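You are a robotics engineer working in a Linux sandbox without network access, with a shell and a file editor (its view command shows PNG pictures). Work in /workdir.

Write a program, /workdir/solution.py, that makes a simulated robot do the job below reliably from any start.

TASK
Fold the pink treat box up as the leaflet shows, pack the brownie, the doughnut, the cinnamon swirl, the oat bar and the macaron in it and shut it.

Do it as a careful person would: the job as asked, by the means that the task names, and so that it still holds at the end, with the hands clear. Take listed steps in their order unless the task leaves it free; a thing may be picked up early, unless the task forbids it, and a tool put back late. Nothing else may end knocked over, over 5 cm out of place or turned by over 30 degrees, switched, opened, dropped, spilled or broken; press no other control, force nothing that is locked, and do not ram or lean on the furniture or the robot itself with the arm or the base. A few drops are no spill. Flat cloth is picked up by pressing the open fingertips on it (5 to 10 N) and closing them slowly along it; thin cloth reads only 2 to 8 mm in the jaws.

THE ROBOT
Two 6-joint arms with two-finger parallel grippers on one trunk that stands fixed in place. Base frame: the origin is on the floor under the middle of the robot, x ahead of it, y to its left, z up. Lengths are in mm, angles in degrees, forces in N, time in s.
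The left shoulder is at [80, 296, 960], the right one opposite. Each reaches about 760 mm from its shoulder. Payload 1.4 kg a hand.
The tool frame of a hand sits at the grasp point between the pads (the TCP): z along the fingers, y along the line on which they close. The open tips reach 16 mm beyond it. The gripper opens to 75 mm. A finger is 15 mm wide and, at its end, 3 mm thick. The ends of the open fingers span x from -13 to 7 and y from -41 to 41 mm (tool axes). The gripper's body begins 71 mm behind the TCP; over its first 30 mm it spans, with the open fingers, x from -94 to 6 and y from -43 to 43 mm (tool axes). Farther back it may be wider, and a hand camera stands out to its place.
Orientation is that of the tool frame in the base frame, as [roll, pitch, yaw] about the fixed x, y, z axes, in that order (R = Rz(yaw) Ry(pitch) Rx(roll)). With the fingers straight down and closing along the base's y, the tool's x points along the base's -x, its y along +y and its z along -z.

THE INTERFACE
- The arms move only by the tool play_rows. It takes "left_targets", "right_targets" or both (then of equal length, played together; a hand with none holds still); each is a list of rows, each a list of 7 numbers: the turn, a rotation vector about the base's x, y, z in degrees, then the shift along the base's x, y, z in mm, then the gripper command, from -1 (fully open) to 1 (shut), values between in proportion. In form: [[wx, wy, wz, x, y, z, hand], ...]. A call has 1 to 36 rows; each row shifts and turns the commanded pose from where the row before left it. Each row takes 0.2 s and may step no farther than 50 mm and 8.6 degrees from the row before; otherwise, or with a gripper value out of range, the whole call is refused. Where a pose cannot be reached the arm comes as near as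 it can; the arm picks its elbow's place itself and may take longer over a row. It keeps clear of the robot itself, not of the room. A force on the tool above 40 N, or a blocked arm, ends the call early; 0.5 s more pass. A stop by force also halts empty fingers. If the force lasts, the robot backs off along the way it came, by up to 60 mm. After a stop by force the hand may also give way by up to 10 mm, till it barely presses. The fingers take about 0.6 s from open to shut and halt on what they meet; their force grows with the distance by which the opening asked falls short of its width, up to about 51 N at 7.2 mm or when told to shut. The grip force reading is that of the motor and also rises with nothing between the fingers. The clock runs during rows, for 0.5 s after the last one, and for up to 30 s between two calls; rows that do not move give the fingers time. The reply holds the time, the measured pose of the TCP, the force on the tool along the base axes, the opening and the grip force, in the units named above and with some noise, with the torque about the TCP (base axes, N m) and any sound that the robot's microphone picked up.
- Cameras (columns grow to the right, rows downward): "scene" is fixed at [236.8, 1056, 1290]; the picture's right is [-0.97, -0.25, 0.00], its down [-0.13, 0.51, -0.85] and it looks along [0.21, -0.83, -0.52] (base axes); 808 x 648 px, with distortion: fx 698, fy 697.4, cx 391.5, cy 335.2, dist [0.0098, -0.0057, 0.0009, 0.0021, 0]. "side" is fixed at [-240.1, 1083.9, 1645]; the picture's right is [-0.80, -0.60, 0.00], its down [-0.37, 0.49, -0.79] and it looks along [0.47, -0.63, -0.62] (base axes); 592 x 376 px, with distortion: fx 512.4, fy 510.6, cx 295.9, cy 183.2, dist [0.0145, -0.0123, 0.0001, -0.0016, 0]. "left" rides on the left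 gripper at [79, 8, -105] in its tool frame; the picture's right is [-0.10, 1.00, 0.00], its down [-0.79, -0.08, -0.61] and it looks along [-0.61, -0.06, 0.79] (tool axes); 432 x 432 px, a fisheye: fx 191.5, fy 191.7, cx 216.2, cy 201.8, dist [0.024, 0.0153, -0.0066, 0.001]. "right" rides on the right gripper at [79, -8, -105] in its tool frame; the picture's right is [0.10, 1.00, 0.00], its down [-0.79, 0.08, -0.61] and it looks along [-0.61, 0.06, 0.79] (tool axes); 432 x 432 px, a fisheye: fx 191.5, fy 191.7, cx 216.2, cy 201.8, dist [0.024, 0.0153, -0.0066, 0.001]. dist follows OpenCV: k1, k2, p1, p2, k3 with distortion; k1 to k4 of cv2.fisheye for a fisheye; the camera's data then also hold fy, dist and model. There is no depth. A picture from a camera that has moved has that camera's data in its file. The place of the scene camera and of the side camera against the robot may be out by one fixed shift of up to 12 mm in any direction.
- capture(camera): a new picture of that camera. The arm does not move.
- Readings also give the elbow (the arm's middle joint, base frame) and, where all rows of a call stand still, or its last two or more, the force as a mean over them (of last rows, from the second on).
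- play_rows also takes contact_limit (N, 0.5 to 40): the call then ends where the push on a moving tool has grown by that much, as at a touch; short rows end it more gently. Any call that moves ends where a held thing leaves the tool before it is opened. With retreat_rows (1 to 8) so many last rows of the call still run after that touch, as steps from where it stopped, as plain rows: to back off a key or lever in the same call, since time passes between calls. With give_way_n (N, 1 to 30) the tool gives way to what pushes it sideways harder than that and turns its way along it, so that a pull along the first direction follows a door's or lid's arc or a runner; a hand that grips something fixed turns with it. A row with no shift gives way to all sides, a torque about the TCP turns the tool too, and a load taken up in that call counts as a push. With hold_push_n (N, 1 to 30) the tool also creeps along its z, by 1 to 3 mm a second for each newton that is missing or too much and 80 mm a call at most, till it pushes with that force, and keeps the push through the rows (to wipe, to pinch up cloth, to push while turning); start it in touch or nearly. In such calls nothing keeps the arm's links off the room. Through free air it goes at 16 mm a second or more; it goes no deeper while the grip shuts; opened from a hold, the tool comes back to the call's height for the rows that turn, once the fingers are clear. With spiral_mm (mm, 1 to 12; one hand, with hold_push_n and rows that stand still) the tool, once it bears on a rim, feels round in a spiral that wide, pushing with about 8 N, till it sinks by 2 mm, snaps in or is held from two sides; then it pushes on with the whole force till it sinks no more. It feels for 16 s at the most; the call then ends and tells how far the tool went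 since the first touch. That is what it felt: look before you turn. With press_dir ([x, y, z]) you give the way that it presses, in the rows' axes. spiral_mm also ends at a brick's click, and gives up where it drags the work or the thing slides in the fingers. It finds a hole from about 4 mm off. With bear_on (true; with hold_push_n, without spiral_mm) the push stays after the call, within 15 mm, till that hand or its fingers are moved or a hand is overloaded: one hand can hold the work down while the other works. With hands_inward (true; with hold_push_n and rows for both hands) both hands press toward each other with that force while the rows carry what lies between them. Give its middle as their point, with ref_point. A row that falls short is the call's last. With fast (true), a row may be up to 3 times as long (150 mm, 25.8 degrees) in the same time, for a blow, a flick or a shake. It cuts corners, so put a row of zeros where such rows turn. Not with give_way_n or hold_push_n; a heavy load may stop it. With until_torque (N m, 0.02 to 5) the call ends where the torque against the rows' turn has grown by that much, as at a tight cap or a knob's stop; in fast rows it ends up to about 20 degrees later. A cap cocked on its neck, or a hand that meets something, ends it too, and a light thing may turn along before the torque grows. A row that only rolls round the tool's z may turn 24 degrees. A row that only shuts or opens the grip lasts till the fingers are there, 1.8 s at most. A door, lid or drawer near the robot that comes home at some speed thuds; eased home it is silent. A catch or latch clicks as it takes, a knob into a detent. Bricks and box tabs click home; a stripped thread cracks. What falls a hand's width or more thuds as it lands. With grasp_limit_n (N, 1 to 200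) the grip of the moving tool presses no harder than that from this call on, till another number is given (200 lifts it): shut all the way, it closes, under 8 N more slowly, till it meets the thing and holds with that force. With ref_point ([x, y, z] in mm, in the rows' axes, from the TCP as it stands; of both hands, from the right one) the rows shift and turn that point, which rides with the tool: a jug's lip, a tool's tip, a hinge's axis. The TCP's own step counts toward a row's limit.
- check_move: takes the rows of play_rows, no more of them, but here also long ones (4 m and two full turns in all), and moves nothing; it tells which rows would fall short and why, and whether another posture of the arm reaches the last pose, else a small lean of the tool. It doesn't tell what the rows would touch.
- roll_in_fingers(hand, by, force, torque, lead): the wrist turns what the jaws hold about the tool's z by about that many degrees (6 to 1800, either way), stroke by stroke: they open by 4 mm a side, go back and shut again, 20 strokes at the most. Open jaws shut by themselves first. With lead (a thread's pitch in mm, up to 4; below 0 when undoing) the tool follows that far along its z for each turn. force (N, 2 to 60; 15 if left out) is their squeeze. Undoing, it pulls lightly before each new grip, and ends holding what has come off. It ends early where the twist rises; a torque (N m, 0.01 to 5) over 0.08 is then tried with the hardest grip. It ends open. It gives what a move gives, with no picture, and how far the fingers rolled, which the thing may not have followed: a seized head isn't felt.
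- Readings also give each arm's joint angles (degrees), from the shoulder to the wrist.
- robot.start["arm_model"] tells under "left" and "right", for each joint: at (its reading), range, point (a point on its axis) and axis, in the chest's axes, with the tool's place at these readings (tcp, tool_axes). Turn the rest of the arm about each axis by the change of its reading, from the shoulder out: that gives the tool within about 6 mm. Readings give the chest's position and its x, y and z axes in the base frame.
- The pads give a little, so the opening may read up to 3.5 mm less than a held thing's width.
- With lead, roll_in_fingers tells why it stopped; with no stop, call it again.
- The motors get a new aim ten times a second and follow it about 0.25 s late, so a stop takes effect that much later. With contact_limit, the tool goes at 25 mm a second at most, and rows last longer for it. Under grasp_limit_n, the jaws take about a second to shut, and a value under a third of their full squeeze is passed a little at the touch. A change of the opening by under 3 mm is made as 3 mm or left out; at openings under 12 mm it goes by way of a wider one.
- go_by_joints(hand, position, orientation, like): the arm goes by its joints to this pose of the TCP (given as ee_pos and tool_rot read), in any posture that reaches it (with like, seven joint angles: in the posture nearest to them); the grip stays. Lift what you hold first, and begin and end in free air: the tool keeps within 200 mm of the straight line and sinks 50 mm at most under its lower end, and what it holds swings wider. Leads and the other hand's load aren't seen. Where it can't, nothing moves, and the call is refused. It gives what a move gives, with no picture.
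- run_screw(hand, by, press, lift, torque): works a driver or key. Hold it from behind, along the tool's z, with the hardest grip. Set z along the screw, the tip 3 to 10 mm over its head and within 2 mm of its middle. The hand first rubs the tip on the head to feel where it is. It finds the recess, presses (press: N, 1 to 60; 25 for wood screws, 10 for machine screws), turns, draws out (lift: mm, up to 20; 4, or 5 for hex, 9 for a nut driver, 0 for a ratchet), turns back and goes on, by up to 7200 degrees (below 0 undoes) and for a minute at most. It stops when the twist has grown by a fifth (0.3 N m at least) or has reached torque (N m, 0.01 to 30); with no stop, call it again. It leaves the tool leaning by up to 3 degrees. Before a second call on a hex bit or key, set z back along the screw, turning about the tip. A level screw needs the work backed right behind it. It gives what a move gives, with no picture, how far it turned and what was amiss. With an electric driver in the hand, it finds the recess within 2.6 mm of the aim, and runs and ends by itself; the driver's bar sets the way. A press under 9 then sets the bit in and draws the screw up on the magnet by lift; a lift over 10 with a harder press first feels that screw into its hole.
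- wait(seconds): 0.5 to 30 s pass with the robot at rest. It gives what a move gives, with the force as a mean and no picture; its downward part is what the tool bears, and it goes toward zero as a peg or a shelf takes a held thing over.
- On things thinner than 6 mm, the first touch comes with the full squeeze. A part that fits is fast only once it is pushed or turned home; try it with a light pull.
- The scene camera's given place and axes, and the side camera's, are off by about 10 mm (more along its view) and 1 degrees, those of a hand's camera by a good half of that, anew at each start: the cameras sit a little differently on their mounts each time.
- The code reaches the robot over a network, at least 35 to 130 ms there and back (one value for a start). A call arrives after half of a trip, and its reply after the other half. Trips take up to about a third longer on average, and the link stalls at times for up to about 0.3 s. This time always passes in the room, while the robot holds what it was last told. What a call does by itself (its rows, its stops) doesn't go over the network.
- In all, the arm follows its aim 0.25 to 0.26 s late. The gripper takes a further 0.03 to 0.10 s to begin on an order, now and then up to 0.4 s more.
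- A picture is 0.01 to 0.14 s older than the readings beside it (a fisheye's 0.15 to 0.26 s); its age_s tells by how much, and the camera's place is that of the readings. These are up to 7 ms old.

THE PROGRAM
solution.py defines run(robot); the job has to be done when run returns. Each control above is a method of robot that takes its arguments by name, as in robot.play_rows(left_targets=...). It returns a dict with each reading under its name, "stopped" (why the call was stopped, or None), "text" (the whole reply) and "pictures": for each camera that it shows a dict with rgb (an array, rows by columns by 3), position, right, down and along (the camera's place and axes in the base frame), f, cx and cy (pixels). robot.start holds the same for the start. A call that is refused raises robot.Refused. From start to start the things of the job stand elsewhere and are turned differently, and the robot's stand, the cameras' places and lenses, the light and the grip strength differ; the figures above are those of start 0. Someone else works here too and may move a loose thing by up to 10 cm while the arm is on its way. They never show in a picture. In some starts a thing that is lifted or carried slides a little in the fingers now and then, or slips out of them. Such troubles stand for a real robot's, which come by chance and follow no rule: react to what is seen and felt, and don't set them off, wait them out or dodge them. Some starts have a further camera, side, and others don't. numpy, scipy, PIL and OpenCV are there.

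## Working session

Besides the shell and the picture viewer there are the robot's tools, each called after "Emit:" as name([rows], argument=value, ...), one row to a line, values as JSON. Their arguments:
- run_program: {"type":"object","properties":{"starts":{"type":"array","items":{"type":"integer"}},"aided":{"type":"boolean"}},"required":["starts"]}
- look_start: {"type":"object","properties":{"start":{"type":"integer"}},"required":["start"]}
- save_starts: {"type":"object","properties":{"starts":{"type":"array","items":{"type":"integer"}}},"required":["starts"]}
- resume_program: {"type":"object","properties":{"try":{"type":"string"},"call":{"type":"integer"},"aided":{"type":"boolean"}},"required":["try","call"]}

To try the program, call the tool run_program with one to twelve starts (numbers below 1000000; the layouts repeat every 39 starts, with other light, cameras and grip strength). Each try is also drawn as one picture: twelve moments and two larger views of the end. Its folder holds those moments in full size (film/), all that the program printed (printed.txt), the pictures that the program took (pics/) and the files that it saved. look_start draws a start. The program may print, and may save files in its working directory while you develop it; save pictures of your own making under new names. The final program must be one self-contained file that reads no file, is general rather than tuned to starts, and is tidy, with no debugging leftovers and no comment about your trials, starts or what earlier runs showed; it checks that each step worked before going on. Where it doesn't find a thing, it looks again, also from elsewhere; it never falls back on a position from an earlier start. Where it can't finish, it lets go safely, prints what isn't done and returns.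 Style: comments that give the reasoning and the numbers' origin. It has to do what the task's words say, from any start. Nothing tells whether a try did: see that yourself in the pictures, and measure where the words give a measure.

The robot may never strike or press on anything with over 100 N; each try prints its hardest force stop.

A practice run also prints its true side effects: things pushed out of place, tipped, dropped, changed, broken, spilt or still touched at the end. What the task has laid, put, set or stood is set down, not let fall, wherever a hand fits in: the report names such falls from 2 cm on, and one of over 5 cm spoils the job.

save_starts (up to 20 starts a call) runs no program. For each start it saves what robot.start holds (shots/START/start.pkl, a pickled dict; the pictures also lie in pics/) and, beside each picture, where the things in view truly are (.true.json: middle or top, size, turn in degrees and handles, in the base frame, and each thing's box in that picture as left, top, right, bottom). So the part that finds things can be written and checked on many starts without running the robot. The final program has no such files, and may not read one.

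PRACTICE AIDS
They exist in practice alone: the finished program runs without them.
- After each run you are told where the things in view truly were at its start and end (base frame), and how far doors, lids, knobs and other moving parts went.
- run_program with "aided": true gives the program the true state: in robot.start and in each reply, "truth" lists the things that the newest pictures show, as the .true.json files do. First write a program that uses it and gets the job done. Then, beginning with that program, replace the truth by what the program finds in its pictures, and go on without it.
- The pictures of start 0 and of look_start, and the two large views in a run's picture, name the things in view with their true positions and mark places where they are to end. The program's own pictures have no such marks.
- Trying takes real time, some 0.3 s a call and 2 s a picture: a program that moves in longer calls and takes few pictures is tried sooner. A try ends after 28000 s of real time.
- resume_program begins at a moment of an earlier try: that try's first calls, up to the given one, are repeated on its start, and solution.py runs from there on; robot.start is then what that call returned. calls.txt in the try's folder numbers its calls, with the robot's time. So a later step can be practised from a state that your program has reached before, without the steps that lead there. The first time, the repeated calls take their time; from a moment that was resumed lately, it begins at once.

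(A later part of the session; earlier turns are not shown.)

```bash
cd /workdir; cat dev/kin.py dev/bot.py dev/model.py
```

```text
import numpy as np
from scipy.spatial.transform import Rotation as Rot
np.set_printoptions(precision=1, suppress=True, linewidth=200)
V = lambda *a: np.array(a, float)
EX, EY, EZ = np.eye(3)
MOUNT = {'left': V(60, 300, 960), 'right': V(60, -300, 960)}
LO = V(-148, -88, 2, -88, -88, -118); HI = V(148, 118, 175, 88, 88, 118)
def unit(v): return v / np.linalg.norm(v)
def turn(axis, deg): return Rot.from_rotvec(unit(np.asarray(axis, float)) * np.radians(deg)).as_matrix()
def pose(R=np.eye(3), p=(0, 0, 0)):
    T = np.eye(4); T[:3, :3] = R; T[:3, 3] = p; return T
def inv(T): return pose(T[:3, :3].T, -T[:3, :3].T @ T[:3, 3])
def app(T, p): return np.asarray(p, float) @ T[:3, :3].T + T[:3, 3]
def rotvec(R): return np.degrees(Rot.from_matrix(R).as_rotvec())
def ik(hand, T):
    x, z = T[:3, 0], T[:3, 2]
    w = T[:3, 3] - 166.3 * z - 44 * x - MOUNT[hand]
    az = np.arctan2(w[1], w[0])
    r = V(np.cos(az), np.sin(az), 0); n = V(-r[1], r[0], 0)
    side = np.arcsin(np.clip(z @ n, -1, 1))
    e3 = np.arctan2(z @ r, -z[2]) - np.pi / 2
    u, v = w @ r - 20 - 74 * np.cos(e3), w[2] - 74 * np.sin(e3)
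    d = np.hypot(u, v)
    c = (d * d - 264 ** 2 - 252.2 ** 2) / (2 * 264 * 252.2)
    bend = np.arccos(np.clip(c, -1, 1))
    e1 = np.arctan2(v, u) + np.arctan2(252.2 * np.sin(bend), 264 + 252.2 * np.cos(bend))
    x0 = np.sin(e3) * r - np.cos(e3) * EZ
    roll = np.arctan2(np.cross(x0, x) @ z, x0 @ x)
    q2 = 90 - np.degrees(e1); q3 = np.degrees(bend) + 13.76
    q = V(np.degrees(az), q2, q3, 90 - np.degrees(e3) - q2 - q3, np.degrees(side), np.degrees(roll))
    margin = min((q - LO).min(), (HI - q).min(), (516.2 - d) / 2)
    return q, margin
def fk(hand, q):
    az = np.radians(q[0]); r = V(np.cos(az), np.sin(az), 0); n = V(-r[1], r[0], 0)
    dirn = lambda e: np.cos(np.radians(e)) * r + np.sin(np.radians(e)) * EZ
    s = MOUNT[hand] + 20 * r
    el = s + 264 * dirn(90 - q[1]); j4 = el + 252.2 * dirn(103.76 - q[1] - q[2])
    e3 = 90 - q[1] - q[2] - q[3]; w = j4 + 74 * dirn(e3)
    z = np.cos(np.radians(q[4])) * dirn(e3) + np.sin(np.radians(q[4])) * n
    x = turn(z, q[5]) @ dirn(e3 - 90)
    return pose(np.c_[x, np.cross(z, x), z], w + 166.3 * z + 44 * x), [s, el, j4, w]
def canon(hand, j):
    j = np.array(j); s = -1 if hand == 'left' else 1
    return V(s * j[0], j[1], j[3], j[4], s * (90 - j[5]), s * j[6])
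DOWN = np.diag([-1., 1, -1])
def ori(yaw=0, lean=0, toward=0):
    """fingers down, turned by yaw, then the fingers' direction leaned toward the azimuth `toward`"""
    t = np.radians(toward)
    return turn(V(np.sin(t), -np.cos(t), 0), lean) @ turn(EZ, yaw) @ DOWN
def jac(hand, q, point=(0, 0, 0)):
    """per degree of each joint: shift (mm) of a tool point and turn (deg)"""
    T = fk(hand, q)[0]; Ts = [fk(hand, q + .01 * e)[0] for e in np.eye(6)]
    return np.array([np.r_[app(U, point) - app(T, point), rotvec(U[:3, :3] @ T[:3, :3].T)] for U in Ts]).T * 100
from kin import *
import pickle, time
LOG = open('log.txt', 'w')
def log(*a): print(*a, file=LOG, flush=True)
SHORT = {'front wall':'FW','wall top':'WT','inner wall':'IW','left front ear':'LFE','right front ear':'RFE','left back ear':'LBE','right back ear':'RBE','left side':'LS','right side':'RS','back wall':'BW','lid':'LID','lid flap':'FL','left lid wing':'LW','right lid wing':'RW'}
class Bot:
    def __init__(s, robot):
        s.robot = robot; s.truth = {}; s.pics = []; s.hist = []; s.take(robot.start)
        s.cmd = {h: s.meas(h) for h in MOUNT}
        s.grip = {h: 1 - 2 * min(75, s.r[h + '_finger_gap']) / 75 for h in MOUNT}
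    def take(s, r):
        if 'left_ee_pos' in r: s.r = r
        for k, v in r.items():
            if not (k.startswith(('left_', 'right_', 'chest', 'stop')) or 'joints allow' in k or k in ('stopped', 'text', 'time', 'truth', 'pictures', 'arm_model', 'taken')): log('  !', k, ':', v)
        s.fresh = {t['name']: t for t in r.get('truth') or []}
        s.truth.update(s.fresh)
        return r
    def meas(s, h): return pose(Rot.from_euler('xyz', s.r[h + '_tool_rot'], degrees=True).as_matrix(), s.r[h + '_ee_pos'])
    def box(s):
        b = s.truth['pink treat box']; return pose(turn(EZ, b['yaw']), V(b['centre'][0], b['centre'][1], 740))
    def state(s):
        b = s.fresh.get('pink treat box')
        o = 'box %d,%d,%d,%d,t%d ' % (*b['centre'], b['yaw'], b['tilt']) if b else ''
        return o + ' '.join(f"{v}={s.fresh['pink treat box '+k]['now']:.0f}" for k, v in SHORT.items() if 'pink treat box ' + k in s.fresh and abs(s.fresh['pink treat box '+k]['now'])>.4)
    def rep(s, tag, hands='lr'):
        o = f"{s.r['time']:.1f} {tag}: "
        for h in MOUNT:
            if h[0] in hands:
                m = s.meas(h)
                o += f"{h[0]} p{m[:3,3]} e{m[:3,3]-s.cmd[h][:3,3]} r{rotvec(m[:3,:3]@s.cmd[h][:3,:3].T)} F{np.array(s.r[h+'_ft_force'])} g{s.r[h+'_finger_gap']} | "
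        log(o + s.state(), s.r['stopped'] or '', *[f'{k[:22]}:{str(v)[-75:]}' for k, v in s.r.items() if 'sound' in k or 'heard' in k])
    def cap(s, cam, tag=''):
        r = s.take(s.robot.capture(camera=cam)); p = dict(r['pictures'][cam])
        p.update(cam=cam, tag=tag, truth=dict(s.truth), fresh=list(s.fresh), meas={h: s.meas(h) for h in MOUNT}, cmd=dict(s.cmd), r={k: v for k, v in s.r.items() if k not in ('pictures', 'truth')})
        s.pics.append(p); return p
    def save(s): pickle.dump(s.pics, open('pics.pkl', 'wb')); pickle.dump(s.hist, open('hist.pkl', 'wb'))
    def path(s, way, step=25, dstep=7, **kw):
        """way: list of dicts hand -> pose or (pose, grip)"""
        hands = sorted({h for w in way for h in w}); rows = {h: [] for h in hands}
        for w in way:
            d = {}
            for h in hands:
                t = w.get(h, s.cmd[h])
                if isinstance(t, tuple): t, s.grip[h] = t
                d[h] = t
            gap = lambda h: np.r_[rotvec(d[h][:3, :3] @ s.cmd[h][:3, :3].T), d[h][:3, 3] - s.cmd[h][:3, 3]]
            n = max(1, *[int(np.ceil(max(np.linalg.norm(gap(h)[:3]) / dstep, np.linalg.norm(gap(h)[3:]) / step))) for h in hands])
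            for h in hands:
                for k in range(n, 0, -1):
                    x = np.round(gap(h) / k, 1)
                    s.cmd[h] = pose(Rot.from_rotvec(np.radians(x[:3])).as_matrix() @ s.cmd[h][:3, :3], s.cmd[h][:3, 3] + x[3:])
                    rows[h].append(list(map(float, np.r_[x, s.grip[h]])))
        for i in range(0, len(rows[hands[0]]), 36):
            r = s.take(s.robot.play_rows(**{h + '_targets': rows[h][i:i + 36] for h in hands}, **kw))
            s.hist.append(({h: s.meas(h) for h in MOUNT}, dict(s.cmd), {k: v for k, v in r.items() if 'ft_' in k}))
            if r['stopped'] or any(' hand ' in k for k in r):
                log('STOP', (r['stopped'] or '')[:80])
                for h in hands: s.cmd[h] = s.meas(h)
                if getattr(s,'strict',0): log(s.state()); s.cap('scene'); s.save(); raise SystemExit
                break
        return r
    def go(s, h, T, grip=None, **kw): return s.path([{h: T if grip is None else (T, grip)}], **kw)
    def shift(s, h, d, grip=None, **kw): return s.go(h, pose(p=d) @ s.cmd[h], grip, **kw)

CAL = {3: {'left': V(-0.08,-0.44,0.43,-2.14,-1.3,1.99,-5.95,3.64,0.47,0.32,1.69,-0.89,0.22,-0.08,-0.04), 'right': V(-0.74,0.37,0.27,-0.33,-0.84,1.29,-8.47,6.68,-0.67,6.39,-3.74,-7.4,-0.18,0.31,0.44)},
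 1: {'left': V(-0.26, -0.25, 0.41, -0.11, 1.04, -0.95, -0.53, -0.1, 0.51, 5.07, -1.57, -4.12, 0.1, -0.09, -0.05), 'right': V(0.9, -0.57, 0.94, -0.1, -1.55, 2.3, 4.01, -1.81, 4.27, 8.63, -5.97, 6.35, -0.63, -0.01, 0.16)},
 21: {'left': V(-.55,-.73,.26,-3.01,2.8,1.04,-13.4,-5.3,-3), 'right': V(.06,.54,.15,.09,-1.21,-3.74,0,3.1,1.3)}}
CAL[1]={'left':V(-0.29, -0.16, 0.25, 0.0, 1.06, -0.98, -0.48, -0.03, 0.41, 5.33, -1.4, -4.26, 0.05, -0.11, -0.08),'right':V(0.9, -0.6, 0.63, -0.38, -1.52, 2.24, 3.49, -4.17, -3.51, 6.82, -5.03, -0.53, 0.03, 0.0, 0.17)}
TIP = V(0, 0, 16)
def at(R, p, tip=TIP): return pose(R, np.asarray(p, float) - R @ tip)
class CBot(Bot):
    """works in true poses"""
    def __init__(s, robot, off):
        Bot.__init__(s, robot); s.off = off
    def true(s, h, T): return pose(p=s.off[h][6:9]) @ fk(h, ik(h, T)[0] + s.off[h][:6])[0]
    def now(s, h): return s.true(h, s.meas(h))
    def aim(s, h): return s.true(h, s.cmd[h])
    def raw(s, h, T):
        q, m = ik(h, pose(p=-s.off[h][6:9]) @ T)
        if m < 0: log('UNREACH', h, q, m)
        return fk(h, q - s.off[h][:6])[0]
    def tpath(s, way, **kw):
        return s.path([{h: ((s.raw(h, t[0]), t[1]) if isinstance(t, tuple) else s.raw(h, t)) for h, t in w.items()} for w in way], **kw)
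    def to(s, h, *Ts, grip=None, **kw): return s.tpath([{h: T if grip is None else (T, grip)} for T in Ts], **kw)
    def by(s, h, d, **kw): return s.to(h, pose(p=d) @ s.aim(h), **kw)
    def say(s, tag, h, B, tip=TIP):
        R = B[:3, :3].T
        log(f"{tag}: aim{app(inv(B)@s.aim(h),tip)} is{app(inv(B)@s.now(h),tip)} F{R@np.array(s.r.get(h+'_mean force',s.r[h+'_ft_force']))} g{s.r[h+'_finger_gap']}/{s.r[h+'_gripper_force']}N", s.state(), s.r['stopped'] or '', *[f'{k[:22]}:{str(v)[-75:]}' for k, v in s.r.items() if 'sound' in k or 'heard' in k])

def G(mm): return float(np.clip(1 - 2 * mm / 75, -1, 1))
from cam import *
from scipy.ndimage import map_coordinates, gaussian_filter1d
def mirror(poly): return [(-x, y) for x, y in poly[::-1]]
def flip(poly): return [(x, -y) for x, y in poly[::-1]]
def sym(half): return half + mirror(half)
SIDE = [(96.5, -75.7), (150, -75.7), (150, 75.7), (96.5, 75.7)]
EAR = [(99.5, 75.7), (148.5, 75.7), (148.5, 117.5), (139, 136), (99.5, 136)]
WING = [(92, 138), (103.5, 141), (114.6, 150.5), (125.8, 166.5), (137, 189), (137, 256.5), (92, 272.3)]
# name: parent, hinge point, hinge axis, outline (ccw)
PANELS = {
 'B': (None, None, None, sym([(96.5, -79), (96.5, 79)])),
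 'RS': ('B', (96.5, 0), -EY, SIDE), 'LS': ('B', (-96.5, 0), EY, mirror(SIDE)),
 'RBE': ('RS', (0, 75.7), EX, EAR), 'LBE': ('LS', (0, 75.7), EX, mirror(EAR)),
 'RFE': ('RS', (0, -75.7), -EX, flip(EAR)), 'LFE': ('LS', (0, -75.7), -EX, flip(mirror(EAR))),
 'FW': ('B', (0, -79), -EX, sym([(98, -132.3), (98, -79)])),
 'WT': ('FW', (0, -132.3), -EX, sym([(93, -139), (93, -132.3)])),
 'IW': ('WT', (0, -139), -EX, sym([(36, -190.5), (38, -193), (68, -193), (70, -190.5), (90.5, -190.5), (93, -139)])),
 'BW': ('B', (0, 79), EX, sym([(96.5, 79), (96.5, 132.2)])),
 'LID': ('BW', (0, 132.2), EX, sym([(92, 132.2), (92, 280)])),
 'RW': ('LID', (92, 0), -EY, WING), 'LW': ('LID', (-92, 0), EY, mirror(WING)),
 'FL': ('LID', (0, 280), EX, sym([(87, 280), (75, 324)])),
}
SLOT = [(35, -74.5), (35, -70.3), (71, -70.3), (71, -74.5)]
def frames(ang):
    F = {'B': np.eye(4)}
    for n, (par, h, ax, _) in PANELS.items():
        if par:
            R = turn(ax, ang.get(n, 0)); c = V(*h, 1.5)
            F[n] = F[par] @ pose(R, c - R @ c)
    return F
def samples(step=4.):
    out = {}
    for n, (_, _, _, poly) in PANELS.items():
        P, N = [], []
        for pl in [poly] + ([SLOT, mirror(SLOT)] if n == 'B' else []):
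            pl = np.array(pl, float)
            for a, b in zip(pl, np.roll(pl, -1, 0)):
                L = np.linalg.norm(b - a); k = int(round(L / step))
                for t in (np.arange(k) + .5) / max(k, 1):
                    P.append(a + t * (b - a)); N.append(V(b[1] - a[1], a[0] - b[0]) / L)
        out[n] = (np.c_[P, np.full(len(P), 1.5)], np.c_[N, np.zeros(len(P))])
    return out
SAMPLES = samples()
def inside(poly, x, y, grow=0):
    pl = np.array(poly, float); pl = pl[np.sort(cv2.convexHull(pl.astype(np.float32), returnPoints=False)[:, 0])]
    e = np.roll(pl, -1, 0) - pl; e /= np.linalg.norm(e, axis=1, keepdims=True)
    return ((x[:, None] - pl[:, 0]) * e[:, 1] - (y[:, None] - pl[:, 1]) * e[:, 0] < grow).all(1)
def hits(F, eye, P, own):
    """distance from the eye, along the rays to P, of the first other panel"""
    best = np.full(len(P), np.inf); D = P - eye; D /= np.linalg.norm(D, axis=1, keepdims=True)
    for i, n in enumerate(PANELS):
        Ti = inv(F[n]); e = app(Ti, eye); d = D @ Ti[:3, :3].T
        t = ((3 if e[2] > 1.5 else 0) - e[2]) / np.where(np.abs(d[:, 2]) < 1e-9, 1e-9, d[:, 2])
        ok = (t > 0) & (own != i) & inside(PANELS[n][3], e[0] + t * d[:, 0], e[1] + t * d[:, 1])
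        best = np.where(ok, np.minimum(best, t), best)
    return best
def visible_edges(ang, eye):
    """own panel index, point and outward normal in flat coordinates, and whether card lies behind"""
    F = frames(ang); own, P, N, W, Wn = [], [], [], [], []
    for i, n in enumerate(PANELS):
        p, nr = SAMPLES[n]; e = app(inv(F[n]), eye)
        p = p + V(0, 0, 1.5 if e[2] > 1.5 else -1.5)
        ok = np.abs(e[2] - 1.5) > .12 * np.linalg.norm(p - e, axis=1)
        p, nr = p[ok], nr[ok]
        own.append(np.full(len(p), i)); P.append(p); N.append(nr); W.append(app(F[n], p)); Wn.append(nr @ F[n][:3, :3].T)
    own, P, N, W, Wn = map(np.concatenate, (own, P, N, W, Wn))
    dist = np.linalg.norm(W - eye, axis=1)
    seen = hits(F, eye, W - 1.5 * Wn, own) > dist - 2
    behind = hits(F, eye, W + 1.2 * Wn, own) - dist
    return own[seen], P[seen], N[seen], behind[seen]
def place(ang, own, P):
    F = frames(ang); M = np.array([F[n] for n in PANELS])[own]
    return np.einsum('nij,nj->ni', M[:, :3, :3], P) + M[:, :3, 3]
def pinkness(p):
    if 'pink' not in p:
        im = cv2.GaussianBlur(p['rgb'].astype(np.float32), (0, 0), .7) + 2
        u, v, l = np.log(im[..., 0] / im[..., 1]), np.log(im[..., 2] / im[..., 1]), im[..., 0]
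        m = (u > .25) & (u < .65) & (np.abs(v) < .18) & (l > 90)
        u0, v0, l0 = (np.median(a[m]) for a in (u, v, l)) if m.sum() > 50 else (.42, 0, 160)
        sg = lambda x: 1 / (1 + np.exp(np.clip(-x, -30, 30)))
        p['pink'] = (sg((u - u0 + .2) / .04) * sg((u0 + .38 - u) / .06) * sg((v - v0 + .2) / .04) * sg((np.log(l / l0) + .85) / .1)).astype(np.float32)
        p['soft'] = im / l0
    return p['pink']
def sample(im, uv): return cv2.remap(im, uv[..., 0].astype(np.float32), uv[..., 1].astype(np.float32), cv2.INTER_LINEAR)
def usable(p):
    if 'ok' not in p:
        h, w = p['rgb'].shape[:2]; m = np.zeros((h, w), np.float32); m[4:-4, 4:-4] = 1
        if p['model'] == 'fisheye':
            y, x = np.mgrid[:h, :w]; m[np.hypot(x - p['cx'], y - p['cy']) > 217] = 0
            g = p['r'][p['cam'] + '_finger_gap'] / 2; CT = inv(cam_pose(p)) @ p['meas'][p['cam']]
            k = np.zeros((h, w), np.uint8)
            for s in (-1, 1):
                pts = [(7, s * g, 16), (7, s * (g + 4), 16), (7, s * g, -60), (7, s * (g + 24), -50), (7, s * (g + 24), -70),(-90,s*g,-70)]
                cv2.fillConvexPoly(k, cv2.convexHull(project(p, app(CT, pts)).astype(np.int32)), 1)
            k[290:, 120:340] = 1
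            m[cv2.dilate(k, np.ones((19, 19))) > 0] = 0
        p['ok'] = m
    return p['ok']
def match(p, CB, ang, reach):
    own, P, N, behind = visible_edges(ang, inv(CB)[:3, 3])
    k = np.isinf(behind); own, P, N = own[k], P[k], N[k]
    f = lambda Q: project(p, app(CB, place(ang, own, Q)))
    uv = f(P); t = f(P + np.cross(EZ, N) * .5) - uv; n = np.c_[t[:, 1], -t[:, 0]]
    n *= (np.sign(((f(P + N * .5) - uv) * n).sum(1)) / (np.linalg.norm(n, axis=1) + 1e-9))[:, None]
    k = (sample(usable(p), uv[None])[0] > .99) & (app(CB, place(ang, own, P))[:, 2] > 5)
    own, P, uv, n = own[k], P[k], uv[k], n[k]
    if len(P) == 0: return own, P, uv, n, np.zeros(0)
    s = np.arange(-reach - 3, reach + 3.01, .5); line = uv[:, None] + s[None, :, None] * n[:, None]
    pk = sample(pinkness(p), line); col = sample(p['soft'], line)
    col = np.concatenate([col * .5, 1.5 * (col[..., :1] - col[..., 1:2])], -1)
    g = np.linalg.norm(col[:, 7:-5] - col[:, 5:-7], axis=2); s = s[6:-6]
    drop = np.clip(np.minimum(pk[:, :-12], pk[:, 2:-10]) - np.minimum(pk[:, 9:-3], pk[:, 11:-1]), 0, 1)
    j = (np.sqrt(g) * drop * np.exp(-.5 * (s / reach) ** 2)).argmax(1); r = np.arange(len(j)); good = drop[r, j]
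    for _ in range(3):
        j = np.clip(j, 1, len(s) - 2); j = j + np.stack([g[r, j - 1], g[r, j], g[r, j + 1]]).argmax(0) - 1
    j = np.clip(j, 1, len(s) - 2); a, b, c = g[r, j - 1], g[r, j], g[r, j + 1]
    off = s[j] + .5 * np.clip(.5 * (a - c) / np.minimum(a - 2 * b + c, -1e-6), -1, 1)
    return own, P, uv + off[:, None] * n, n, (good > .3) * 1.
def twist(x): return pose(Rot.from_rotvec(np.radians(x[:3])).as_matrix(), x[3:6])
def fit_camera(p, CB, ang, reaches=(25, 18, 12, 8, 5, 3, 3)):
    x = np.zeros(6); sig = V(4, 4, 4, 15, 15, 15)
    for reach in reaches:
        own, P, tg, n, w0 = match(p, twist(x) @ CB, ang, reach); W = app(CB, place(ang, own, P))
        res = lambda x: ((project(p, app(twist(x), W)) - tg) * n).sum(1)
        for it in range(5):
            r = res(x); J = np.stack([(res(x + 1e-2 * e) - r) / 1e-2 for e in np.eye(6)], 1)
            sc = max(.5, reach / (2 + it)); w = w0 / (1 + (r / sc) ** 2) ** 2 / sc ** 2
            x = x - np.linalg.solve(J.T @ (J * w[:, None]) + np.diag(sig ** -2.), J.T @ (w * r) + x / sig ** 2)
    r = res(x)
    return twist(x) @ CB, (own, P, tg, n, w0, r)
def draw(p, CB, ang, z=2, m=None):
    im = cv2.resize(p['rgb'], None, fx=z, fy=z, interpolation=cv2.INTER_CUBIC)
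    own, P, N, behind = visible_edges(ang, inv(CB)[:3, 3]); W = app(CB, place(ang, own, P))
    for (u, v), b, w in zip(project(p, W), behind, W):
        if w[2] > 0 and abs(u) < 3000 and abs(v) < 3000: cv2.circle(im, (int(((u + .5) * z - .5) * 16), int(((v + .5) * z - .5) * 16)), 14, (0, 0, 255) if np.isinf(b) else (0, 255, 255), -1, cv2.LINE_AA, 4)
    return im
```

```bash
cd /workdir; cat dev/fold2.py
```

```text
from calib import *
L='left'; R='right'
sd=lambda d:np.sin(np.radians(d)); cd=lambda d:np.cos(np.radians(d))
gap=lambda b,h=L: b.r[h+'_finger_gap']
KQ=np.radians(V(400,380,420,15,14.3,11))
def load(T,pt,F,h=L):
    q=ik(h,T)[0]; return fk(h,q+jac(h,q,pt)[:3].T@F*.0573/KQ)[0]
def relocate(b,h=L): b.B=level(b.now(h)@inv(seen(b,h)))
def way(b,pts,h=L,**kw): return b.tpath([{h:(T,G(g))} for T,g in pts],**kw)
class Hinge:
    def __init__(s,b,az,p,sg,hand=L): s.b=b; s.h=pose(turn(EZ,az),V(*p,0)); s.s=sg; s.hand=hand; s.tz=b.TZ[hand]
    def pin(s,g): return V(0,s.s*(g/2+1),s.tz)
    def out(s,g): return V(0,-s.s*g/2,s.tz)
    def T(s,phi,u,z,pt,cant=0): return s.b.B@s.h@at(turn(EY,-phi)@turn(EX,cant)@ori(90*s.s),(u,0,z),pt)
    def P(s,phi,u,z,pt,fz,fu=0): return load(s.T(phi,u,z-.2*fz,pt),pt,(s.b.B@s.h)[:3,:3]@V(fu,0,-fz),s.hand)
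    def where(s,pt): return app(inv(s.b.B@s.h)@s.b.now(s.hand),pt)
    def say(s,tag):
        b=s.b; h=s.hand; g=gap(b,h); M=(b.B@s.h)[:3,:3].T
        log(f"{b.r['time']:.0f} {tag}: pin{s.where(s.pin(g))} out{s.where(s.out(g))[::2]} F{(M@b.r[h+'_ft_force'])[::2]} g{g}/{b.r[h+'_gripper_force']}",b.state())
def hinge(b,az,p,keys,hand=L):
    Hs=[Hinge(b,az,p,s,hand) for s in (1,-1)]
    m=[min(ik(hand,H.T(k[0],k[1],k[2],TIP,*k[3:]))[1] for k in keys) for H in Hs]
    if max(m)<5: log('margins',np.array(m))
    return Hs[int(np.argmax(m))]
def hover(h,T,z):
    """tips straight above, at height z, leaning no more than the reach needs"""
    p=app(T,TIP); p[2]=max(p[2],740+z); v=T[:3,2]; az=np.degrees(np.arctan2(*(p-MOUNT[h])[1::-1]))
    U=turn(np.cross(v,-EZ)+1e-9,np.degrees(np.arccos(np.clip(-v[2],-1,1))))@T[:3,:3]
    c=[at(turn(V(sd(az),-cd(az),0),l)@turn(EZ,y)@U,p) for l in range(0,61,5) for y in (0,-8,8,-16,16,-30,30)]
    return next((T for T in c if ik(h,T)[1]>9),max(c,key=lambda T:ik(h,T)[1]))
def travel(b,T,g,h=L,z=80):
    A=b.aim(h); up=hover(h,A,z); pts=[]
    Q=[ik(h,X)[0] for X in (A,up,hover(h,T,z),T)]
    for i,(q0,q1) in enumerate(zip(Q,Q[1:])):
        n=int(np.abs(q1-q0).max()/7.5)+1; p0,p1=(app(fk(h,q)[0],TIP) for q in (q0,q1))
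        for k in np.arange(1,n+1)/n:
            X=fk(h,q0+(q1-q0)*k)[0]; d=p0+(p1-p0)*k-app(X,TIP)
            X=pose(p=d if i!=1 else (0,0,max(0,d[2])))@X
            pts.append((fk(h,np.clip(ik(h,X)[0],np.minimum(LO+4,Q[3]),np.maximum(HI-4,Q[3])))[0],g if i else gap(b,h)))
    way(b,pts,h,step=45,dstep=8.4,grasp_limit_n=200)
def letgo(b,H,phi):
    g=gap(b); c,_,z=H.where(H.pin(g)); z=max(3,z); g1=min(g+8,75); g2=min(g+20,75)
    way(b,[(H.P(phi,c,z,H.pin(g),4),g+3),(H.P(phi,c,z,H.pin(g1),2),g1),(H.T(phi,c,z+1,H.pin(g1+6)),g1+6),(H.T(phi,c-3,z+5,H.pin(g2)),g2),(H.T(phi,c-5,z+12,H.pin(g2)),g2)],step=12); H.say('let go')
def stroke(b,H,W,top,n,f=18):
    g=W+10; o=H.out(g)
    travel(b,H.T(-6,W+5,25,o),g,z=H.clear); relocate(b); H.clear=30
    way(b,[(H.T(-6,W+5,4,o),g),(H.T(-6,W+5,-.7,o),g),(H.T(-6,W-6,-.7,o),g)],step=6)
    u=H.where(o)[0]; b.B=b.B@H.h@pose(p=(min(0,u-W+.5),0,0))@inv(H.h)
    way(b,[(H.P(-3.5,W-1,0,o,f*k,-3),g) for k in (.3,.7,1)],step=6)
    c=H.where(H.pin(g))[0]
    way(b,[(H.P(-2.5,c+3,3,H.pin(g-3),f,-3),g-25)]*3,dstep=2,grasp_limit_n=n); H.say('bite')
    p=H.pin(gap(b)); c=H.where(p)[0]
    way(b,[(H.P(x,c,3,p,f*(1-max(0,x-30)/50),-3),g-25) for x in np.arange(0,top+1,3.5)],dstep=5); H.say('top')
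    letgo(b,H,top)
def lift(b,H,W,n):
    H.clear=80; stroke(b,H,W,32,15)
    for i in range(2):
        stroke(b,H,W,46,20)
        if angles(b)[n]>17: break
def pinch(b,H,W,th,phi=0):
    z=5; g=W*cd(th)+14; d=W*sd(th)+1.5-z
    way(b,[(H.T(phi,W*cd(th)+7,z+14,H.out(g)),g)],step=30); relocate(b)
    way(b,[(H.T(phi,W*cd(th)+7,z,H.out(g)),g)]+[(H.T(phi,W*cd(th)+7,z,H.out(g)),0)]*3,grasp_limit_n=25); H.say('nip')
    for t in (th+10,th+25,65,90):
        k=(d*cd(t-phi)+3)/sd(t-phi)
        way(b,[(H.T(phi,W*cd(t)+1.5,W*sd(t)+1.5-d-3,H.out(k)),0)],step=8)
    H.say('up'); return d+3
def overfold(b,H,W,d,top,phi=0):
    pt=V(0,0,H.tz+W-d); c=H.where(pt)[0]; e=.6*(top-12)-85
    way(b,[(H.T(x,c,1.5,pt),0) for x in np.linspace(phi,top-90,9)]); H.say('over')
    way(b,[(H.T(x,c,2,pt),0) for x in np.linspace(top-90,0,7)]+[(H.T(0,c,2,pt),74)]*2,dstep=8.4,grasp_limit_n=200); H.say('free')
def flatten(b,H,W,n,top=160,hold=4,f=14,r=26):
    relocate(b); th=angles(b)[n]; c=W*cd(th)+9-74; p=H.pin(74)
    way(b,[(H.T(5,c,30,p),74),(H.T(5,c,8,p),74)]+[(H.P(5,c,3,p,f*k),74) for k in (0,.4,.7,1)],step=15); H.say('pin')
    c=H.where(p)[0]
    def st(a,k=1):
        u,z=r*cd(a)-c,r*sd(a)-1.5; g=74+k*(np.hypot(u,z)-75); return H.P(5+k*(np.degrees(np.arctan2(z,u))-5),c,3,H.pin(g),f),g
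    way(b,[st(90,k) for k in np.linspace(0,1,8)[1:]]+[st(a) for a in np.linspace(90,top,9)[1:]]); H.say('flat')
    if hold: b.take(b.robot.wait(seconds=hold))
    T,g=st(90)
    way(b,[st(a) for a in np.linspace(top,90,6)[1:]]+[(H.P(20,c,3,H.pin(66),f/2),66),(H.P(15,c,3,H.pin(70),3),70),(H.T(10,c,8,H.pin(70)),70),(H.T(3,c+15,30,H.pin(70)),70)]); H.say('rest')
FLAPS={'IW':(-90,(0,-139),51.5),'RS':(0,(96.5,0),53.5),'LS':(180,(-96.5,0),53.5),'RW':(0,(92,215),45),'FL':(90,(0,280),44),'LW':(180,(-92,215),45)}
def flap(b,n):
    az,p,W=FLAPS[n]; log('==',n)
    return hinge(b,az,p,[(-6,25,25),(46,15,22),(47,-25,25),(0,0,45)]),W
def side(b,n):
    H,W=flap(b,n); lift(b,H,W,n)
    d=pinch(b,H,W,angles(b)[n]); overfold(b,H,W,d,132); flatten(b,H,W,n)
def ear(b,n,top=155,f=10):
    sx=1 if n[0]=='R' else -1; sy=1 if n[1]=='B' else -1; A=angles(b); S=n[0]+'S'
    def T(e,s,up=0,side=84):
        F=frames({S:84,n:e})[n]; M=np.c_[V(0,s,0),np.cross(V(-sx,0,0),V(0,s,0)),V(-sx,0,0)]
        return b.B@pose(p=(sx*40*(cd(side)-cd(84)),0,0))@F@at(M,(sx*(148.5-24+up),sy*(75.7+(51 if s*sy>0 else 40)),1.5),V(-3,0,b.TZ[L]))
    m=[min(ik(L,T(e,s))[1] for e in np.linspace(0,top,12)) for s in (1,-1)]; s=(1,-1)[int(np.argmax(m))]; log('==',n,np.array(m))
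    travel(b,T(A.get(n,0),s,40,A[S]),40); relocate(b); A=angles(b); e0=A.get(n,0)
    way(b,[(T(e0,s,0,A[S]),40)]+[(T(e0,s),0)]*5,grasp_limit_n=30)
    way(b,[(load(T(x,s),V(0,0,0),V(0,0,-np.interp(x,[20,90],[7,f]))),0) for x in np.linspace(e0,top,20)],dstep=8.4)
    way(b,[(T(x,s),0) for x in np.linspace(top,80,10)]+[(T(80,s),30)]*2+[(T(80,s,35),30)],dstep=8.4); log(b.state())
def drag(b,n,x,y,yaw):
    sx=1 if n=='RS' else -1; A=angles(b); B1=pose(turn(EZ,yaw),V(x,y,740))
    def Tl(s,up=0): return frames(A)[n]@at(np.c_[V(0,s,0),np.cross(V(-sx,0,0),V(0,s,0)),V(-sx,0,0)],(sx*(150-25+up),0,1.5),V(-3,0,b.TZ[L]))
    m=[min(ik(L,B@Tl(s))[1] for B in (b.B,B1)) for s in (1,-1)]; s=(1,-1)[int(np.argmax(m))]; log('drag',np.array(m))
    travel(b,b.B@Tl(s,40),40); relocate(b)
    way(b,[(b.B@Tl(s),40)]+[(b.B@Tl(s),0)]*2,grasp_limit_n=25)
    D=inv(b.B)@B1; a=rotvec(D[:3,:3])[2]
    way(b,[(b.B@pose(turn(EZ,a*k),D[:3,3]*k)@Tl(s),0) for k in np.linspace(0,1,10)]+[(B1@Tl(s),40)]*2+[(B1@Tl(s,40),40)],grasp_limit_n=25); log(b.state()); relocate(b)
def touch(b,h=L,p=(0,0)):
    az=np.degrees(np.arctan2(*(app(b.B,V(*p,0))-MOUNT[h])[1::-1])); M=inv(b.B)[:3,:3]@ori(az,0 if h==L else 12,az)
    travel(b,b.B@at(M,(*p,25)),0,h); relocate(b,h); way(b,[(b.B@at(M,(*p,z)),0) for z in (8,4,1,-1)],h)
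    S=seen(b,h); log('tip',h,app(S,V(7,0,16))[2]-3+16,app(S,V(-13,0,16))[2]-3+16,b.r[h+'_ft_force'],app(inv(b.B)@b.now(h),TIP)[2]-3+16)
def start(robot,k):
    b=CBot(robot,CAL[k]); b.TZ={L:16,R:16}; b.cap('scene'); b.B=b.box(); return b

def pin_base(b,p=(0,8),f=18):
    M=ori(0,25,-90)
    travel(b,b.B@at(M,(*p,40)),0); relocate(b)
    way(b,[(b.B@at(M,(*p,8)),0)]+[(load(b.B@at(M,(*p,3-.2*f*k)),TIP,V(0,0,-f*k)),0) for k in (0,.25,.5,.75,1)],step=12); b.rep('pin','l')
def front(b):
    pin_base(b)
    H=hinge(b,-90,(0,-79),[(-35,120,5),(-35,-20,75),(0,0,15,20)],R); p=H.pin(0)
    travel(b,H.T(-35,125,40,p),0,R); relocate(b,R)
    way(b,[(H.T(-35,u,z,p),0) for u,z in ((122,7),(101,7),(92,22),(68,32))],R,step=10); H.say('under')
    for c in np.linspace(30,106,12).reshape(3,4):
        way(b,[(H.T(-35,74*cd(a),1.5+74*sd(a),p),0) for a in c],R); H.say(f'arc {c[-1]:.0f}')
    b.cap('scene')
    for a,phi,g in [(150,-30,10),(170,-25,30),(190,-15,45),(210,-5,45)]:
        way(b,[(H.T(phi,-3+32*cd(a),55+32*sd(a),H.pin(g),cant(b,H,phi)),g)],R,step=6,dstep=4); H.say(f'roll {a}')
    b.cap('scene')
    for z,g in [(30,38),(22,28),(15,18),(15,8)]:
        way(b,[(H.T(0,-3,z,TIP,cant(b,H,0)),g)]*2,R,step=6,dstep=4); H.say(f'shut {g}')
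    b.cap('scene')
    way(b,[(H.T(0,-3,15,TIP,cant(b,H,0)),50)]*3+[(H.T(-10,-3,75,TIP,cant(b,H,0)),50)],R); H.say('off'); b.cap('scene')
def cant(b,H,phi):
    C=(0,5,-5,10,-10,15,-15,20,-20,25,-25,30,-30); return max(C,key=lambda c:min(5,ik(H.hand,H.T(phi,-10,60,TIP,c))[1]))
e2=lambda a:V(cd(a),sd(a))
def front2(b,L1=60):
    pin_base(b)
    H=hinge(b,-90,(0,-79),[(-35,120,5),(-35,-20,75),(0,0,15,20)],R); p=H.pin(0)
    travel(b,H.T(-35,125,40,p),0,R); relocate(b,R)
    way(b,[(H.T(-35,u,z,p),0) for u,z in ((122,7),(101,7),(92,22),(68,32))],R,step=10); H.say('under')
    way(b,[(H.T(-35,*(r*e2(a)+(0,1.5)),p),0) for a,r in ((35,74),(45,74),(55,75),(65,82),(75,90),(85,96),(92,98))],R); H.say('arc')
    for th,ab,r,phi,g in [(75,135,43,-30,0),(75,155,41,-20,20),(78,175,39,-10,60),(82,195,37,0,70),(86,215,36,0,70),(90,235,36,0,60)]:
        u,z=L1*e2(th)+(r+60-L1)*e2(ab)+(0,1.5)
        way(b,[(H.T(phi,u,z,H.pin(g),cant(b,H,phi)),g)],R,step=6,dstep=4); H.say(f'roll {ab} {u:.0f},{z:.0f}')
    b.cap('scene')
    for z,g in [(26,38),(20,28),(17,18),(17,8),(17,0)]:
        way(b,[(H.T(0,3-g/2-3*(g<10),z,TIP,cant(b,H,0)),g)]*2,R,step=6,dstep=4); H.say(f'shut {g}')
    b.cap('scene'); b.cap('left')
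    way(b,[(H.T(0,-3,17,TIP,cant(b,H,0)),50)]*3+[(H.T(-10,-3,75,TIP,cant(b,H,0)),50)],R); H.say('off'); b.cap('scene')
def overfold(b,H,W,d,top,phi=0,hold=6):
    pt=V(0,0,H.tz+W-d); c=H.where(pt)[0]
    way(b,[(H.T(x,c,1.5,pt),0) for x in np.linspace(phi,top-90,11)]); H.say('over')
    b.take(b.robot.wait(seconds=hold))
    way(b,[(H.T(x,c,2,pt),0) for x in np.linspace(top-90,-3,8)]+[(H.T(-3,c,2,pt),40)]*2+[(H.T(-3,c,35,pt),40)],dstep=8.4,grasp_limit_n=200); H.say('free')
def side(b,n):
    H,W=flap(b,n); lift(b,H,W,n)
    d=pinch(b,H,W,angles(b)[n]); overfold(b,H,W,d,155 if n=='RS' else 137)
def pin_base(b,f=18):
    p=V(0,0,16); relocate(b)
    M=turn(EY,2)@ori(-90,25,-90); p=V(7,np.sign(M[0,1])*37.5,16)
    travel(b,b.B@at(M,(-40,10,65),p),75); relocate(b)
    way(b,[(b.B@at(M,(x,10,z),p),75) for x,z in ((-40,25),(-23,12),(-23,8))]+[(load(b.B@at(M,(-23,10,3-.2*f*k),p),p,V(0,0,-f*k)),75) for k in (0,.25,.5,.75,1)],step=12); b.rep('pin','l')
FLAPS['WT']=(-90,(0,-132.3),58.2)
def flatten(b,H,W,top=160,hold=5,f=20,dbg=1):
    r=W-15; c=-W-9; p=H.pin(74)
    way(b,[(H.T(0,1.5,W-18,H.out(20)),20),(H.T(0,3,W-18,H.out(45)),45),(H.T(2,c,30,p),74),(H.T(5,c,8,p),74)]+[(H.P(5,c,3,p,f*k),74) for k in (0,.4,.7,1)],step=15,grasp_limit_n=200); H.say('pin')
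    c=H.where(p)[0]
    def st(a,k=1):
        u,z=r*cd(a)+1.5*sd(a)-c,r*sd(a)-1.5*cd(a)-1.5; g=74+k*(np.hypot(u,z)-75); return H.P(5+k*(np.degrees(np.arctan2(z,u))-5),c,3,H.pin(g),f),g
    way(b,[st(95,k) for k in np.linspace(0,1,9)[1:]]); H.say('95')
    for a in np.linspace(95,top,11)[1:].reshape(5,2): way(b,[st(x) for x in a]); H.say(f'{a[-1]:.0f}')
    if hold: b.take(b.robot.wait(seconds=hold)); H.say('held')
    b.cap('scene')
    way(b,[st(a) for a in np.linspace(top,90,6)[1:]]+[(H.P(20,c,3,p,f/2),74),(H.P(15,c,3,p,3),74),(H.T(10,c,8,p),74),(H.T(3,c+15,30,p),74)]); H.say('rest')
def flatten(b,H,W,n,top=160,hold=5,f=18):
    relocate(b); th=angles(b)[n]; c=W*cd(th)+7-74; p=H.pin(74); r=W-18
    way(b,[(H.T(3,c,30,p),74),(H.T(3,c,8,p),74)]+[(H.P(3,c,3,p,f*k),74) for k in (0,.4,.7,1)],step=15); H.say('pin')
    c=H.where(p)[0]
    def st(a,k=1):
        u,z=r*cd(a)+1.5*sd(a)-c,r*sd(a)-1.5*cd(a)-1.5; g=74+k*(np.hypot(u,z)-75); return H.P(3+k*(np.degrees(np.arctan2(z,u))-3),c,3,H.pin(g),f),g
    way(b,[st(95,k) for k in np.linspace(0,1,12)[1:]]); H.say('95')
    for a in np.linspace(95,top,11)[1:].reshape(5,2): way(b,[st(x) for x in a]); H.say(f'{a[-1]:.0f}')
    if hold: b.take(b.robot.wait(seconds=hold)); H.say('held')
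    b.cap('scene')
    way(b,[st(a) for a in np.linspace(top,90,6)[1:]]+[(H.P(20,c,3,p,f/2),74),(H.P(15,c,3,p,3),74),(H.T(10,c,8,p),74),(H.T(3,c+15,30,p),74)]); H.say('rest')
def flatten(b,H,W,n,top=160,hold=5,f=15):
    relocate(b); th=angles(b)[n]; c=W*cd(th)+7-74; p=H.pin(74); r=W-14
    way(b,[(H.T(3,c,30,p),74),(H.T(3,c,8,p),74)]+[(H.P(3,c,3,p,f*k),74) for k in (0,.4,.7,1)],step=15); H.say('pin')
    c=H.where(p)[0]
    def st(a,k=1,F=0):
        u,z=r*cd(a)+1.5*sd(a)-c,r*sd(a)-1.5*cd(a)-1.5; g=74+k*(np.hypot(u,z)-75); T=H.P(3+k*(np.degrees(np.arctan2(z,u))-3),c,3,H.pin(g),f-.6*F)
        return load(T,H.out(g),(b.B@H.h)[:3,:3]@V(0,0,-F)),g
    way(b,[st(95,k) for k in np.linspace(0,1,12)[1:]]); H.say('95')
    for a in np.linspace(95,top,11)[1:].reshape(5,2): way(b,[st(x,1,np.interp(x,[125,160],[0,24])) for x in a]); H.say(f'{a[-1]:.0f}')
    if hold: b.take(b.robot.wait(seconds=hold)); H.say('held')
    b.cap('scene')
    way(b,[st(a) for a in np.linspace(top,90,6)[1:]]+[(H.P(20,c,3,p,f/2),74),(H.P(15,c,3,p,3),74),(H.T(10,c,8,p),74),(H.T(3,c+15,30,p),74)]); H.say('rest')
def overfold(b,H,W,d,top,phi=0):
    pt=V(0,0,H.tz+W-d); c=H.where(pt)[0]
    way(b,[(H.T(x,c,1.5,pt),0) for x in np.linspace(phi,top-90,9)]); H.say('over')
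    way(b,[(H.T(x,c,2,pt),0) for x in np.linspace(top-90,0,7)]+[(H.T(0,c,2,pt),74)]*3,dstep=8.4,grasp_limit_n=200); H.say('free')
def side(b,n):
    H,W=flap(b,n); lift(b,H,W,n)
    d=pinch(b,H,W,angles(b)[n]); overfold(b,H,W,d,132); flatten(b,H,W,n)
def ear(b,n,top=155,f=10,hold=4):
    sx=1 if n[0]=='R' else -1; sy=1 if n[1]=='B' else -1; A=angles(b); S=n[0]+'S'
    def T(e,s,up=0,side=84):
        F=frames({S:84,n:e})[n]; M=np.c_[V(0,s,0),np.cross(V(-sx,0,0),V(0,s,0)),V(-sx,0,0)]
        return b.B@pose(p=(sx*40*(cd(side)-cd(84)),0,0))@F@at(M,(sx*(148.5-24+up),sy*(75.7+(51 if s*sy>0 else 40)),1.5),V(-3,0,b.TZ[L]))
    m=[min(ik(L,T(e,s))[1] for e in np.linspace(0,top,12)) for s in (1,-1)]; s=(1,-1)[int(np.argmax(m))]; log('==',n,np.array(m))
    travel(b,T(A.get(n,0),s,40,A[S]),40); relocate(b); A=angles(b); e0=A.get(n,0)
    way(b,[(T(e0,s,0,A[S]),40)]+[(T(e0,s),0)]*5,grasp_limit_n=30)
    way(b,[(load(T(x,s),V(0,0,0),V(0,0,-np.interp(x,[20,90],[7,f]))),0) for x in np.linspace(e0,top,21)]+[(load(T(top,s),V(0,0,0),V(0,0,-f)),0)]*(5*hold),dstep=8.4); log(b.state())
    way(b,[(T(x,s),0) for x in np.linspace(top,88,9)]+[(T(88,s),30)]*2+[(T(88,s,35),30)],dstep=8.4); log(b.state())
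def pin_base(b,p=(0,8),f=18):
    M=ori(0,25,-90)
    travel(b,b.B@at(M,(*p,40)),0); relocate(b)
    way(b,[(b.B@at(M,(*p,8)),0)]+[(load(b.B@at(M,(*p,3-.2*f*k)),TIP,V(0,0,-f*k)),0) for k in (0,.25,.5,.75,1)],step=12); b.rep('pin','l')
def pin_side(b,f=16):
    M=turn(EY,2)@ori(-90,25,-90); p=V(7,37.5,16)
    travel(b,b.B@at(M,(-40,10,65),p),75); relocate(b)
    way(b,[(b.B@at(M,(x,10,z),p),75) for x,z in ((-40,25),(-40,12),(-22,9),(-22,8))]+[(load(b.B@at(M,(-22,10,3-.2*f*k),p),p,V(0,0,-f*k)),75) for k in (0,.25,.5,.75,1)],step=12); b.rep('pin','l')
    log(app(inv(b.box())@b.now(L),p))
def front3(b,L1=60):
    H=hinge(b,-90,(-15,-79),[(-35,120,5),(-35,-20,75),(0,0,15,20)],R); p=H.pin(0)
    travel(b,H.T(-35,125,40,p),0,R); relocate(b,R)
    way(b,[(H.T(-35,u,z,p),0) for u,z in ((122,7),(101,7),(92,22),(68,32))],R,step=10); H.say('under')
    way(b,[(H.T(-35,*(r*e2(a)+(0,1.5)),p),0) for a,r in ((35,74),(45,74),(55,75),(65,82),(75,91),(85,99),(92,102))],R); H.say('arc')
    for th,ab,r,phi,g in [(75,135,47,-30,0),(78,155,45,-20,20),(84,175,44,-10,60),(88,195,43,0,70),(90,210,43,0,70),(90,220,43,0,70),(90,230,43,0,70),(90,230,43,0,70),(90,240,43,0,50)]:
        u,z=L1*e2(th)+(r+60-L1)*e2(ab)+(0,1.5)
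        way(b,[(H.T(phi,u,z,H.pin(g),cant(b,H,phi)),g)]*(1 if ab<200 else 12),R,step=6,dstep=4); H.say(f'roll {ab} {u:.0f},{z:.0f}')
    b.cap('scene')
    for z,g in [(20,38),(17,28),(17,18),(17,8),(17,0)]:
        way(b,[(H.T(0,3-g/2-3*(g<10),z,TIP,cant(b,H,0)),g)]*6,R,step=6,dstep=4); H.say(f'shut {g}')
    b.cap('scene'); b.cap('left')
    way(b,[(H.T(0,-3,17,TIP,cant(b,H,0)),50)]*3+[(H.T(-10,-3,75,TIP,cant(b,H,0)),50)],R); H.say('off'); b.cap('scene')
def front3(b,L1=60):
    H=hinge(b,-90,(0,-79),[(-35,120,5),(-35,-20,75),(0,0,15,20)],R); p=H.pin(0)
    travel(b,H.T(-35,125,40,p),0,R); relocate(b,R)
    way(b,[(H.T(-35,u,z,p),0) for u,z in ((122,7),(101,7),(92,22),(68,32))],R,step=10); H.say('under')
    way(b,[(H.T(-35,*(r*e2(a)+(0,1.5)),p),0) for a,r in ((35,74),(45,74),(55,75),(65,82),(75,90),(85,96),(92,98))],R); H.say('arc')
    for th,ab,r,phi,g in [(75,135,43,-30,0),(75,155,41,-20,20),(78,175,39,-10,60),(82,195,37,0,70)]:
        u,z=L1*e2(th)+(r+60-L1)*e2(ab)+(0,1.5)
        way(b,[(H.T(phi,u,z,H.pin(g),cant(b,H,phi)),g)],R,step=6,dstep=4); H.say(f'roll {ab} {u:.0f},{z:.0f}')
    for i in range(14):
        g=gap(b,R); u,_,z=H.where(H.pin(g)); ab=180+np.degrees(np.arctan2(60-z,-u-2))
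        if ab>242: break
        u,z=V(-2,60)+38*e2(ab+2); g=min(70,-u+25)
        way(b,[(load(H.T(0,u,z,H.pin(g),cant(b,H,0)),H.pin(g),(b.B@H.h)[:3,:3]@V(-sd(ab)*.4,0,cd(ab))*20,R),g)]*10,R,step=6,dstep=4); H.say(f'press {ab:.0f}')
    b.cap('scene')
    for z,g in [(22,28),(17,18),(17,8),(17,0)]:
        way(b,[(H.T(0,3-g/2-3*(g<10),z,TIP,cant(b,H,0)),g)]*6,R,step=6,dstep=4); H.say(f'shut {g}')
    b.cap('scene'); b.cap('left')
    way(b,[(H.T(0,-3,17,TIP,cant(b,H,0)),50)]*3+[(H.T(-10,-3,75,TIP,cant(b,H,0)),50)],R); H.say('off'); b.cap('scene')
def seat(b):
    H=hinge(b,-90,(0,-79),[(-35,120,5),(-35,-20,75),(0,0,15,20)],R); c=cant(b,H,0); H.say('start')
    u,_,z=H.where(TIP)
    for n,f in ((12,10),(12,22),(20,28),(30,28)):
        u,_,z=H.where(TIP)
        way(b,[(load(H.T(0,u,max(z-2,8),TIP,c),TIP,V(0,0,-f),R),0)]*8,R,step=6,dstep=4,grasp_limit_n=n); H.say(f'seat {n} {f}')
    b.cap('scene'); b.cap('left')
    u,_,z=H.where(TIP)
    for g in (10,14,20,30): way(b,[(H.T(0,u,z,TIP,c),g)]*3,R); H.say('open')
    b.cap('left')
def away(b):
    H=hinge(b,-90,(0,-79),[(-35,120,5),(-35,-20,75),(0,0,15,20)],R); c=cant(b,H,0)
    way(b,[(H.T(0,u,z,H.pin(75),c),75) for u,z in ((-30,35),(-38,55),(-32,75),(-20,95),(-10,125))],R,step=12); H.say('off')
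    travel(b,at(ori(0),(330,-200,900)),75,R,130)
def roll(b,X=-55):
    H=hinge(b,-90,(X,-79),[(0,0,100),(0,0,15,-25)]); A=angles(b); F=frames(A)['IW']
    u,_,z=app(inv(H.h)@F,V(0,-139-36,0)); log(A,u,z)
    travel(b,H.T(0,u,z+30,H.pin(75)),75,L,130); relocate(b)
    way(b,[(H.T(0,u,z,H.pin(75)),75),(H.T(0,-30,58,H.pin(75)),75),(H.T(0,-36,50,H.pin(70)),70)],step=8); H.say('on')
    for i in range(8):
        g=gap(b); u,_,z=H.where(H.pin(g)); ab=180+np.degrees(np.arctan2(60-z,-u-2))
        if ab>238: break
        u,z=V(-2,60)+38*e2(ab+2); g=-u+5
        way(b,[(load(H.T(0,u,z,H.pin(g)),H.pin(g),V(0,0,cd(ab))*20),g)]*8,step=6,dstep=4); H.say(f'press {ab:.0f}')
    way(b,[(H.T(0,3-g/2,z,TIP),g) for z,g in [(22,24),(18,18),(15,12),(15,10),(15,10)]]); H.say('shut'); b.cap('scene')
    for c,z in ((-15,15),(-22,15),(-26,15),(-29,14),(-31,11),(-33,8)):
        way(b,[(H.T(0,-3,z,TIP,c),10)]*4,step=6,dstep=4); H.say(f'cant {c} {b.r["left_ft_torque"]}')
        if b.r['left_ft_force'][2]>22: break
    b.cap('scene'); b.take(b.robot.wait(seconds=4)); H.say('held')
    way(b,[(H.T(0,-3,18,TIP,-15),10)]+[(H.T(0,-3,18,TIP,-15),30)]*3); H.say('open'); b.cap('scene')
```

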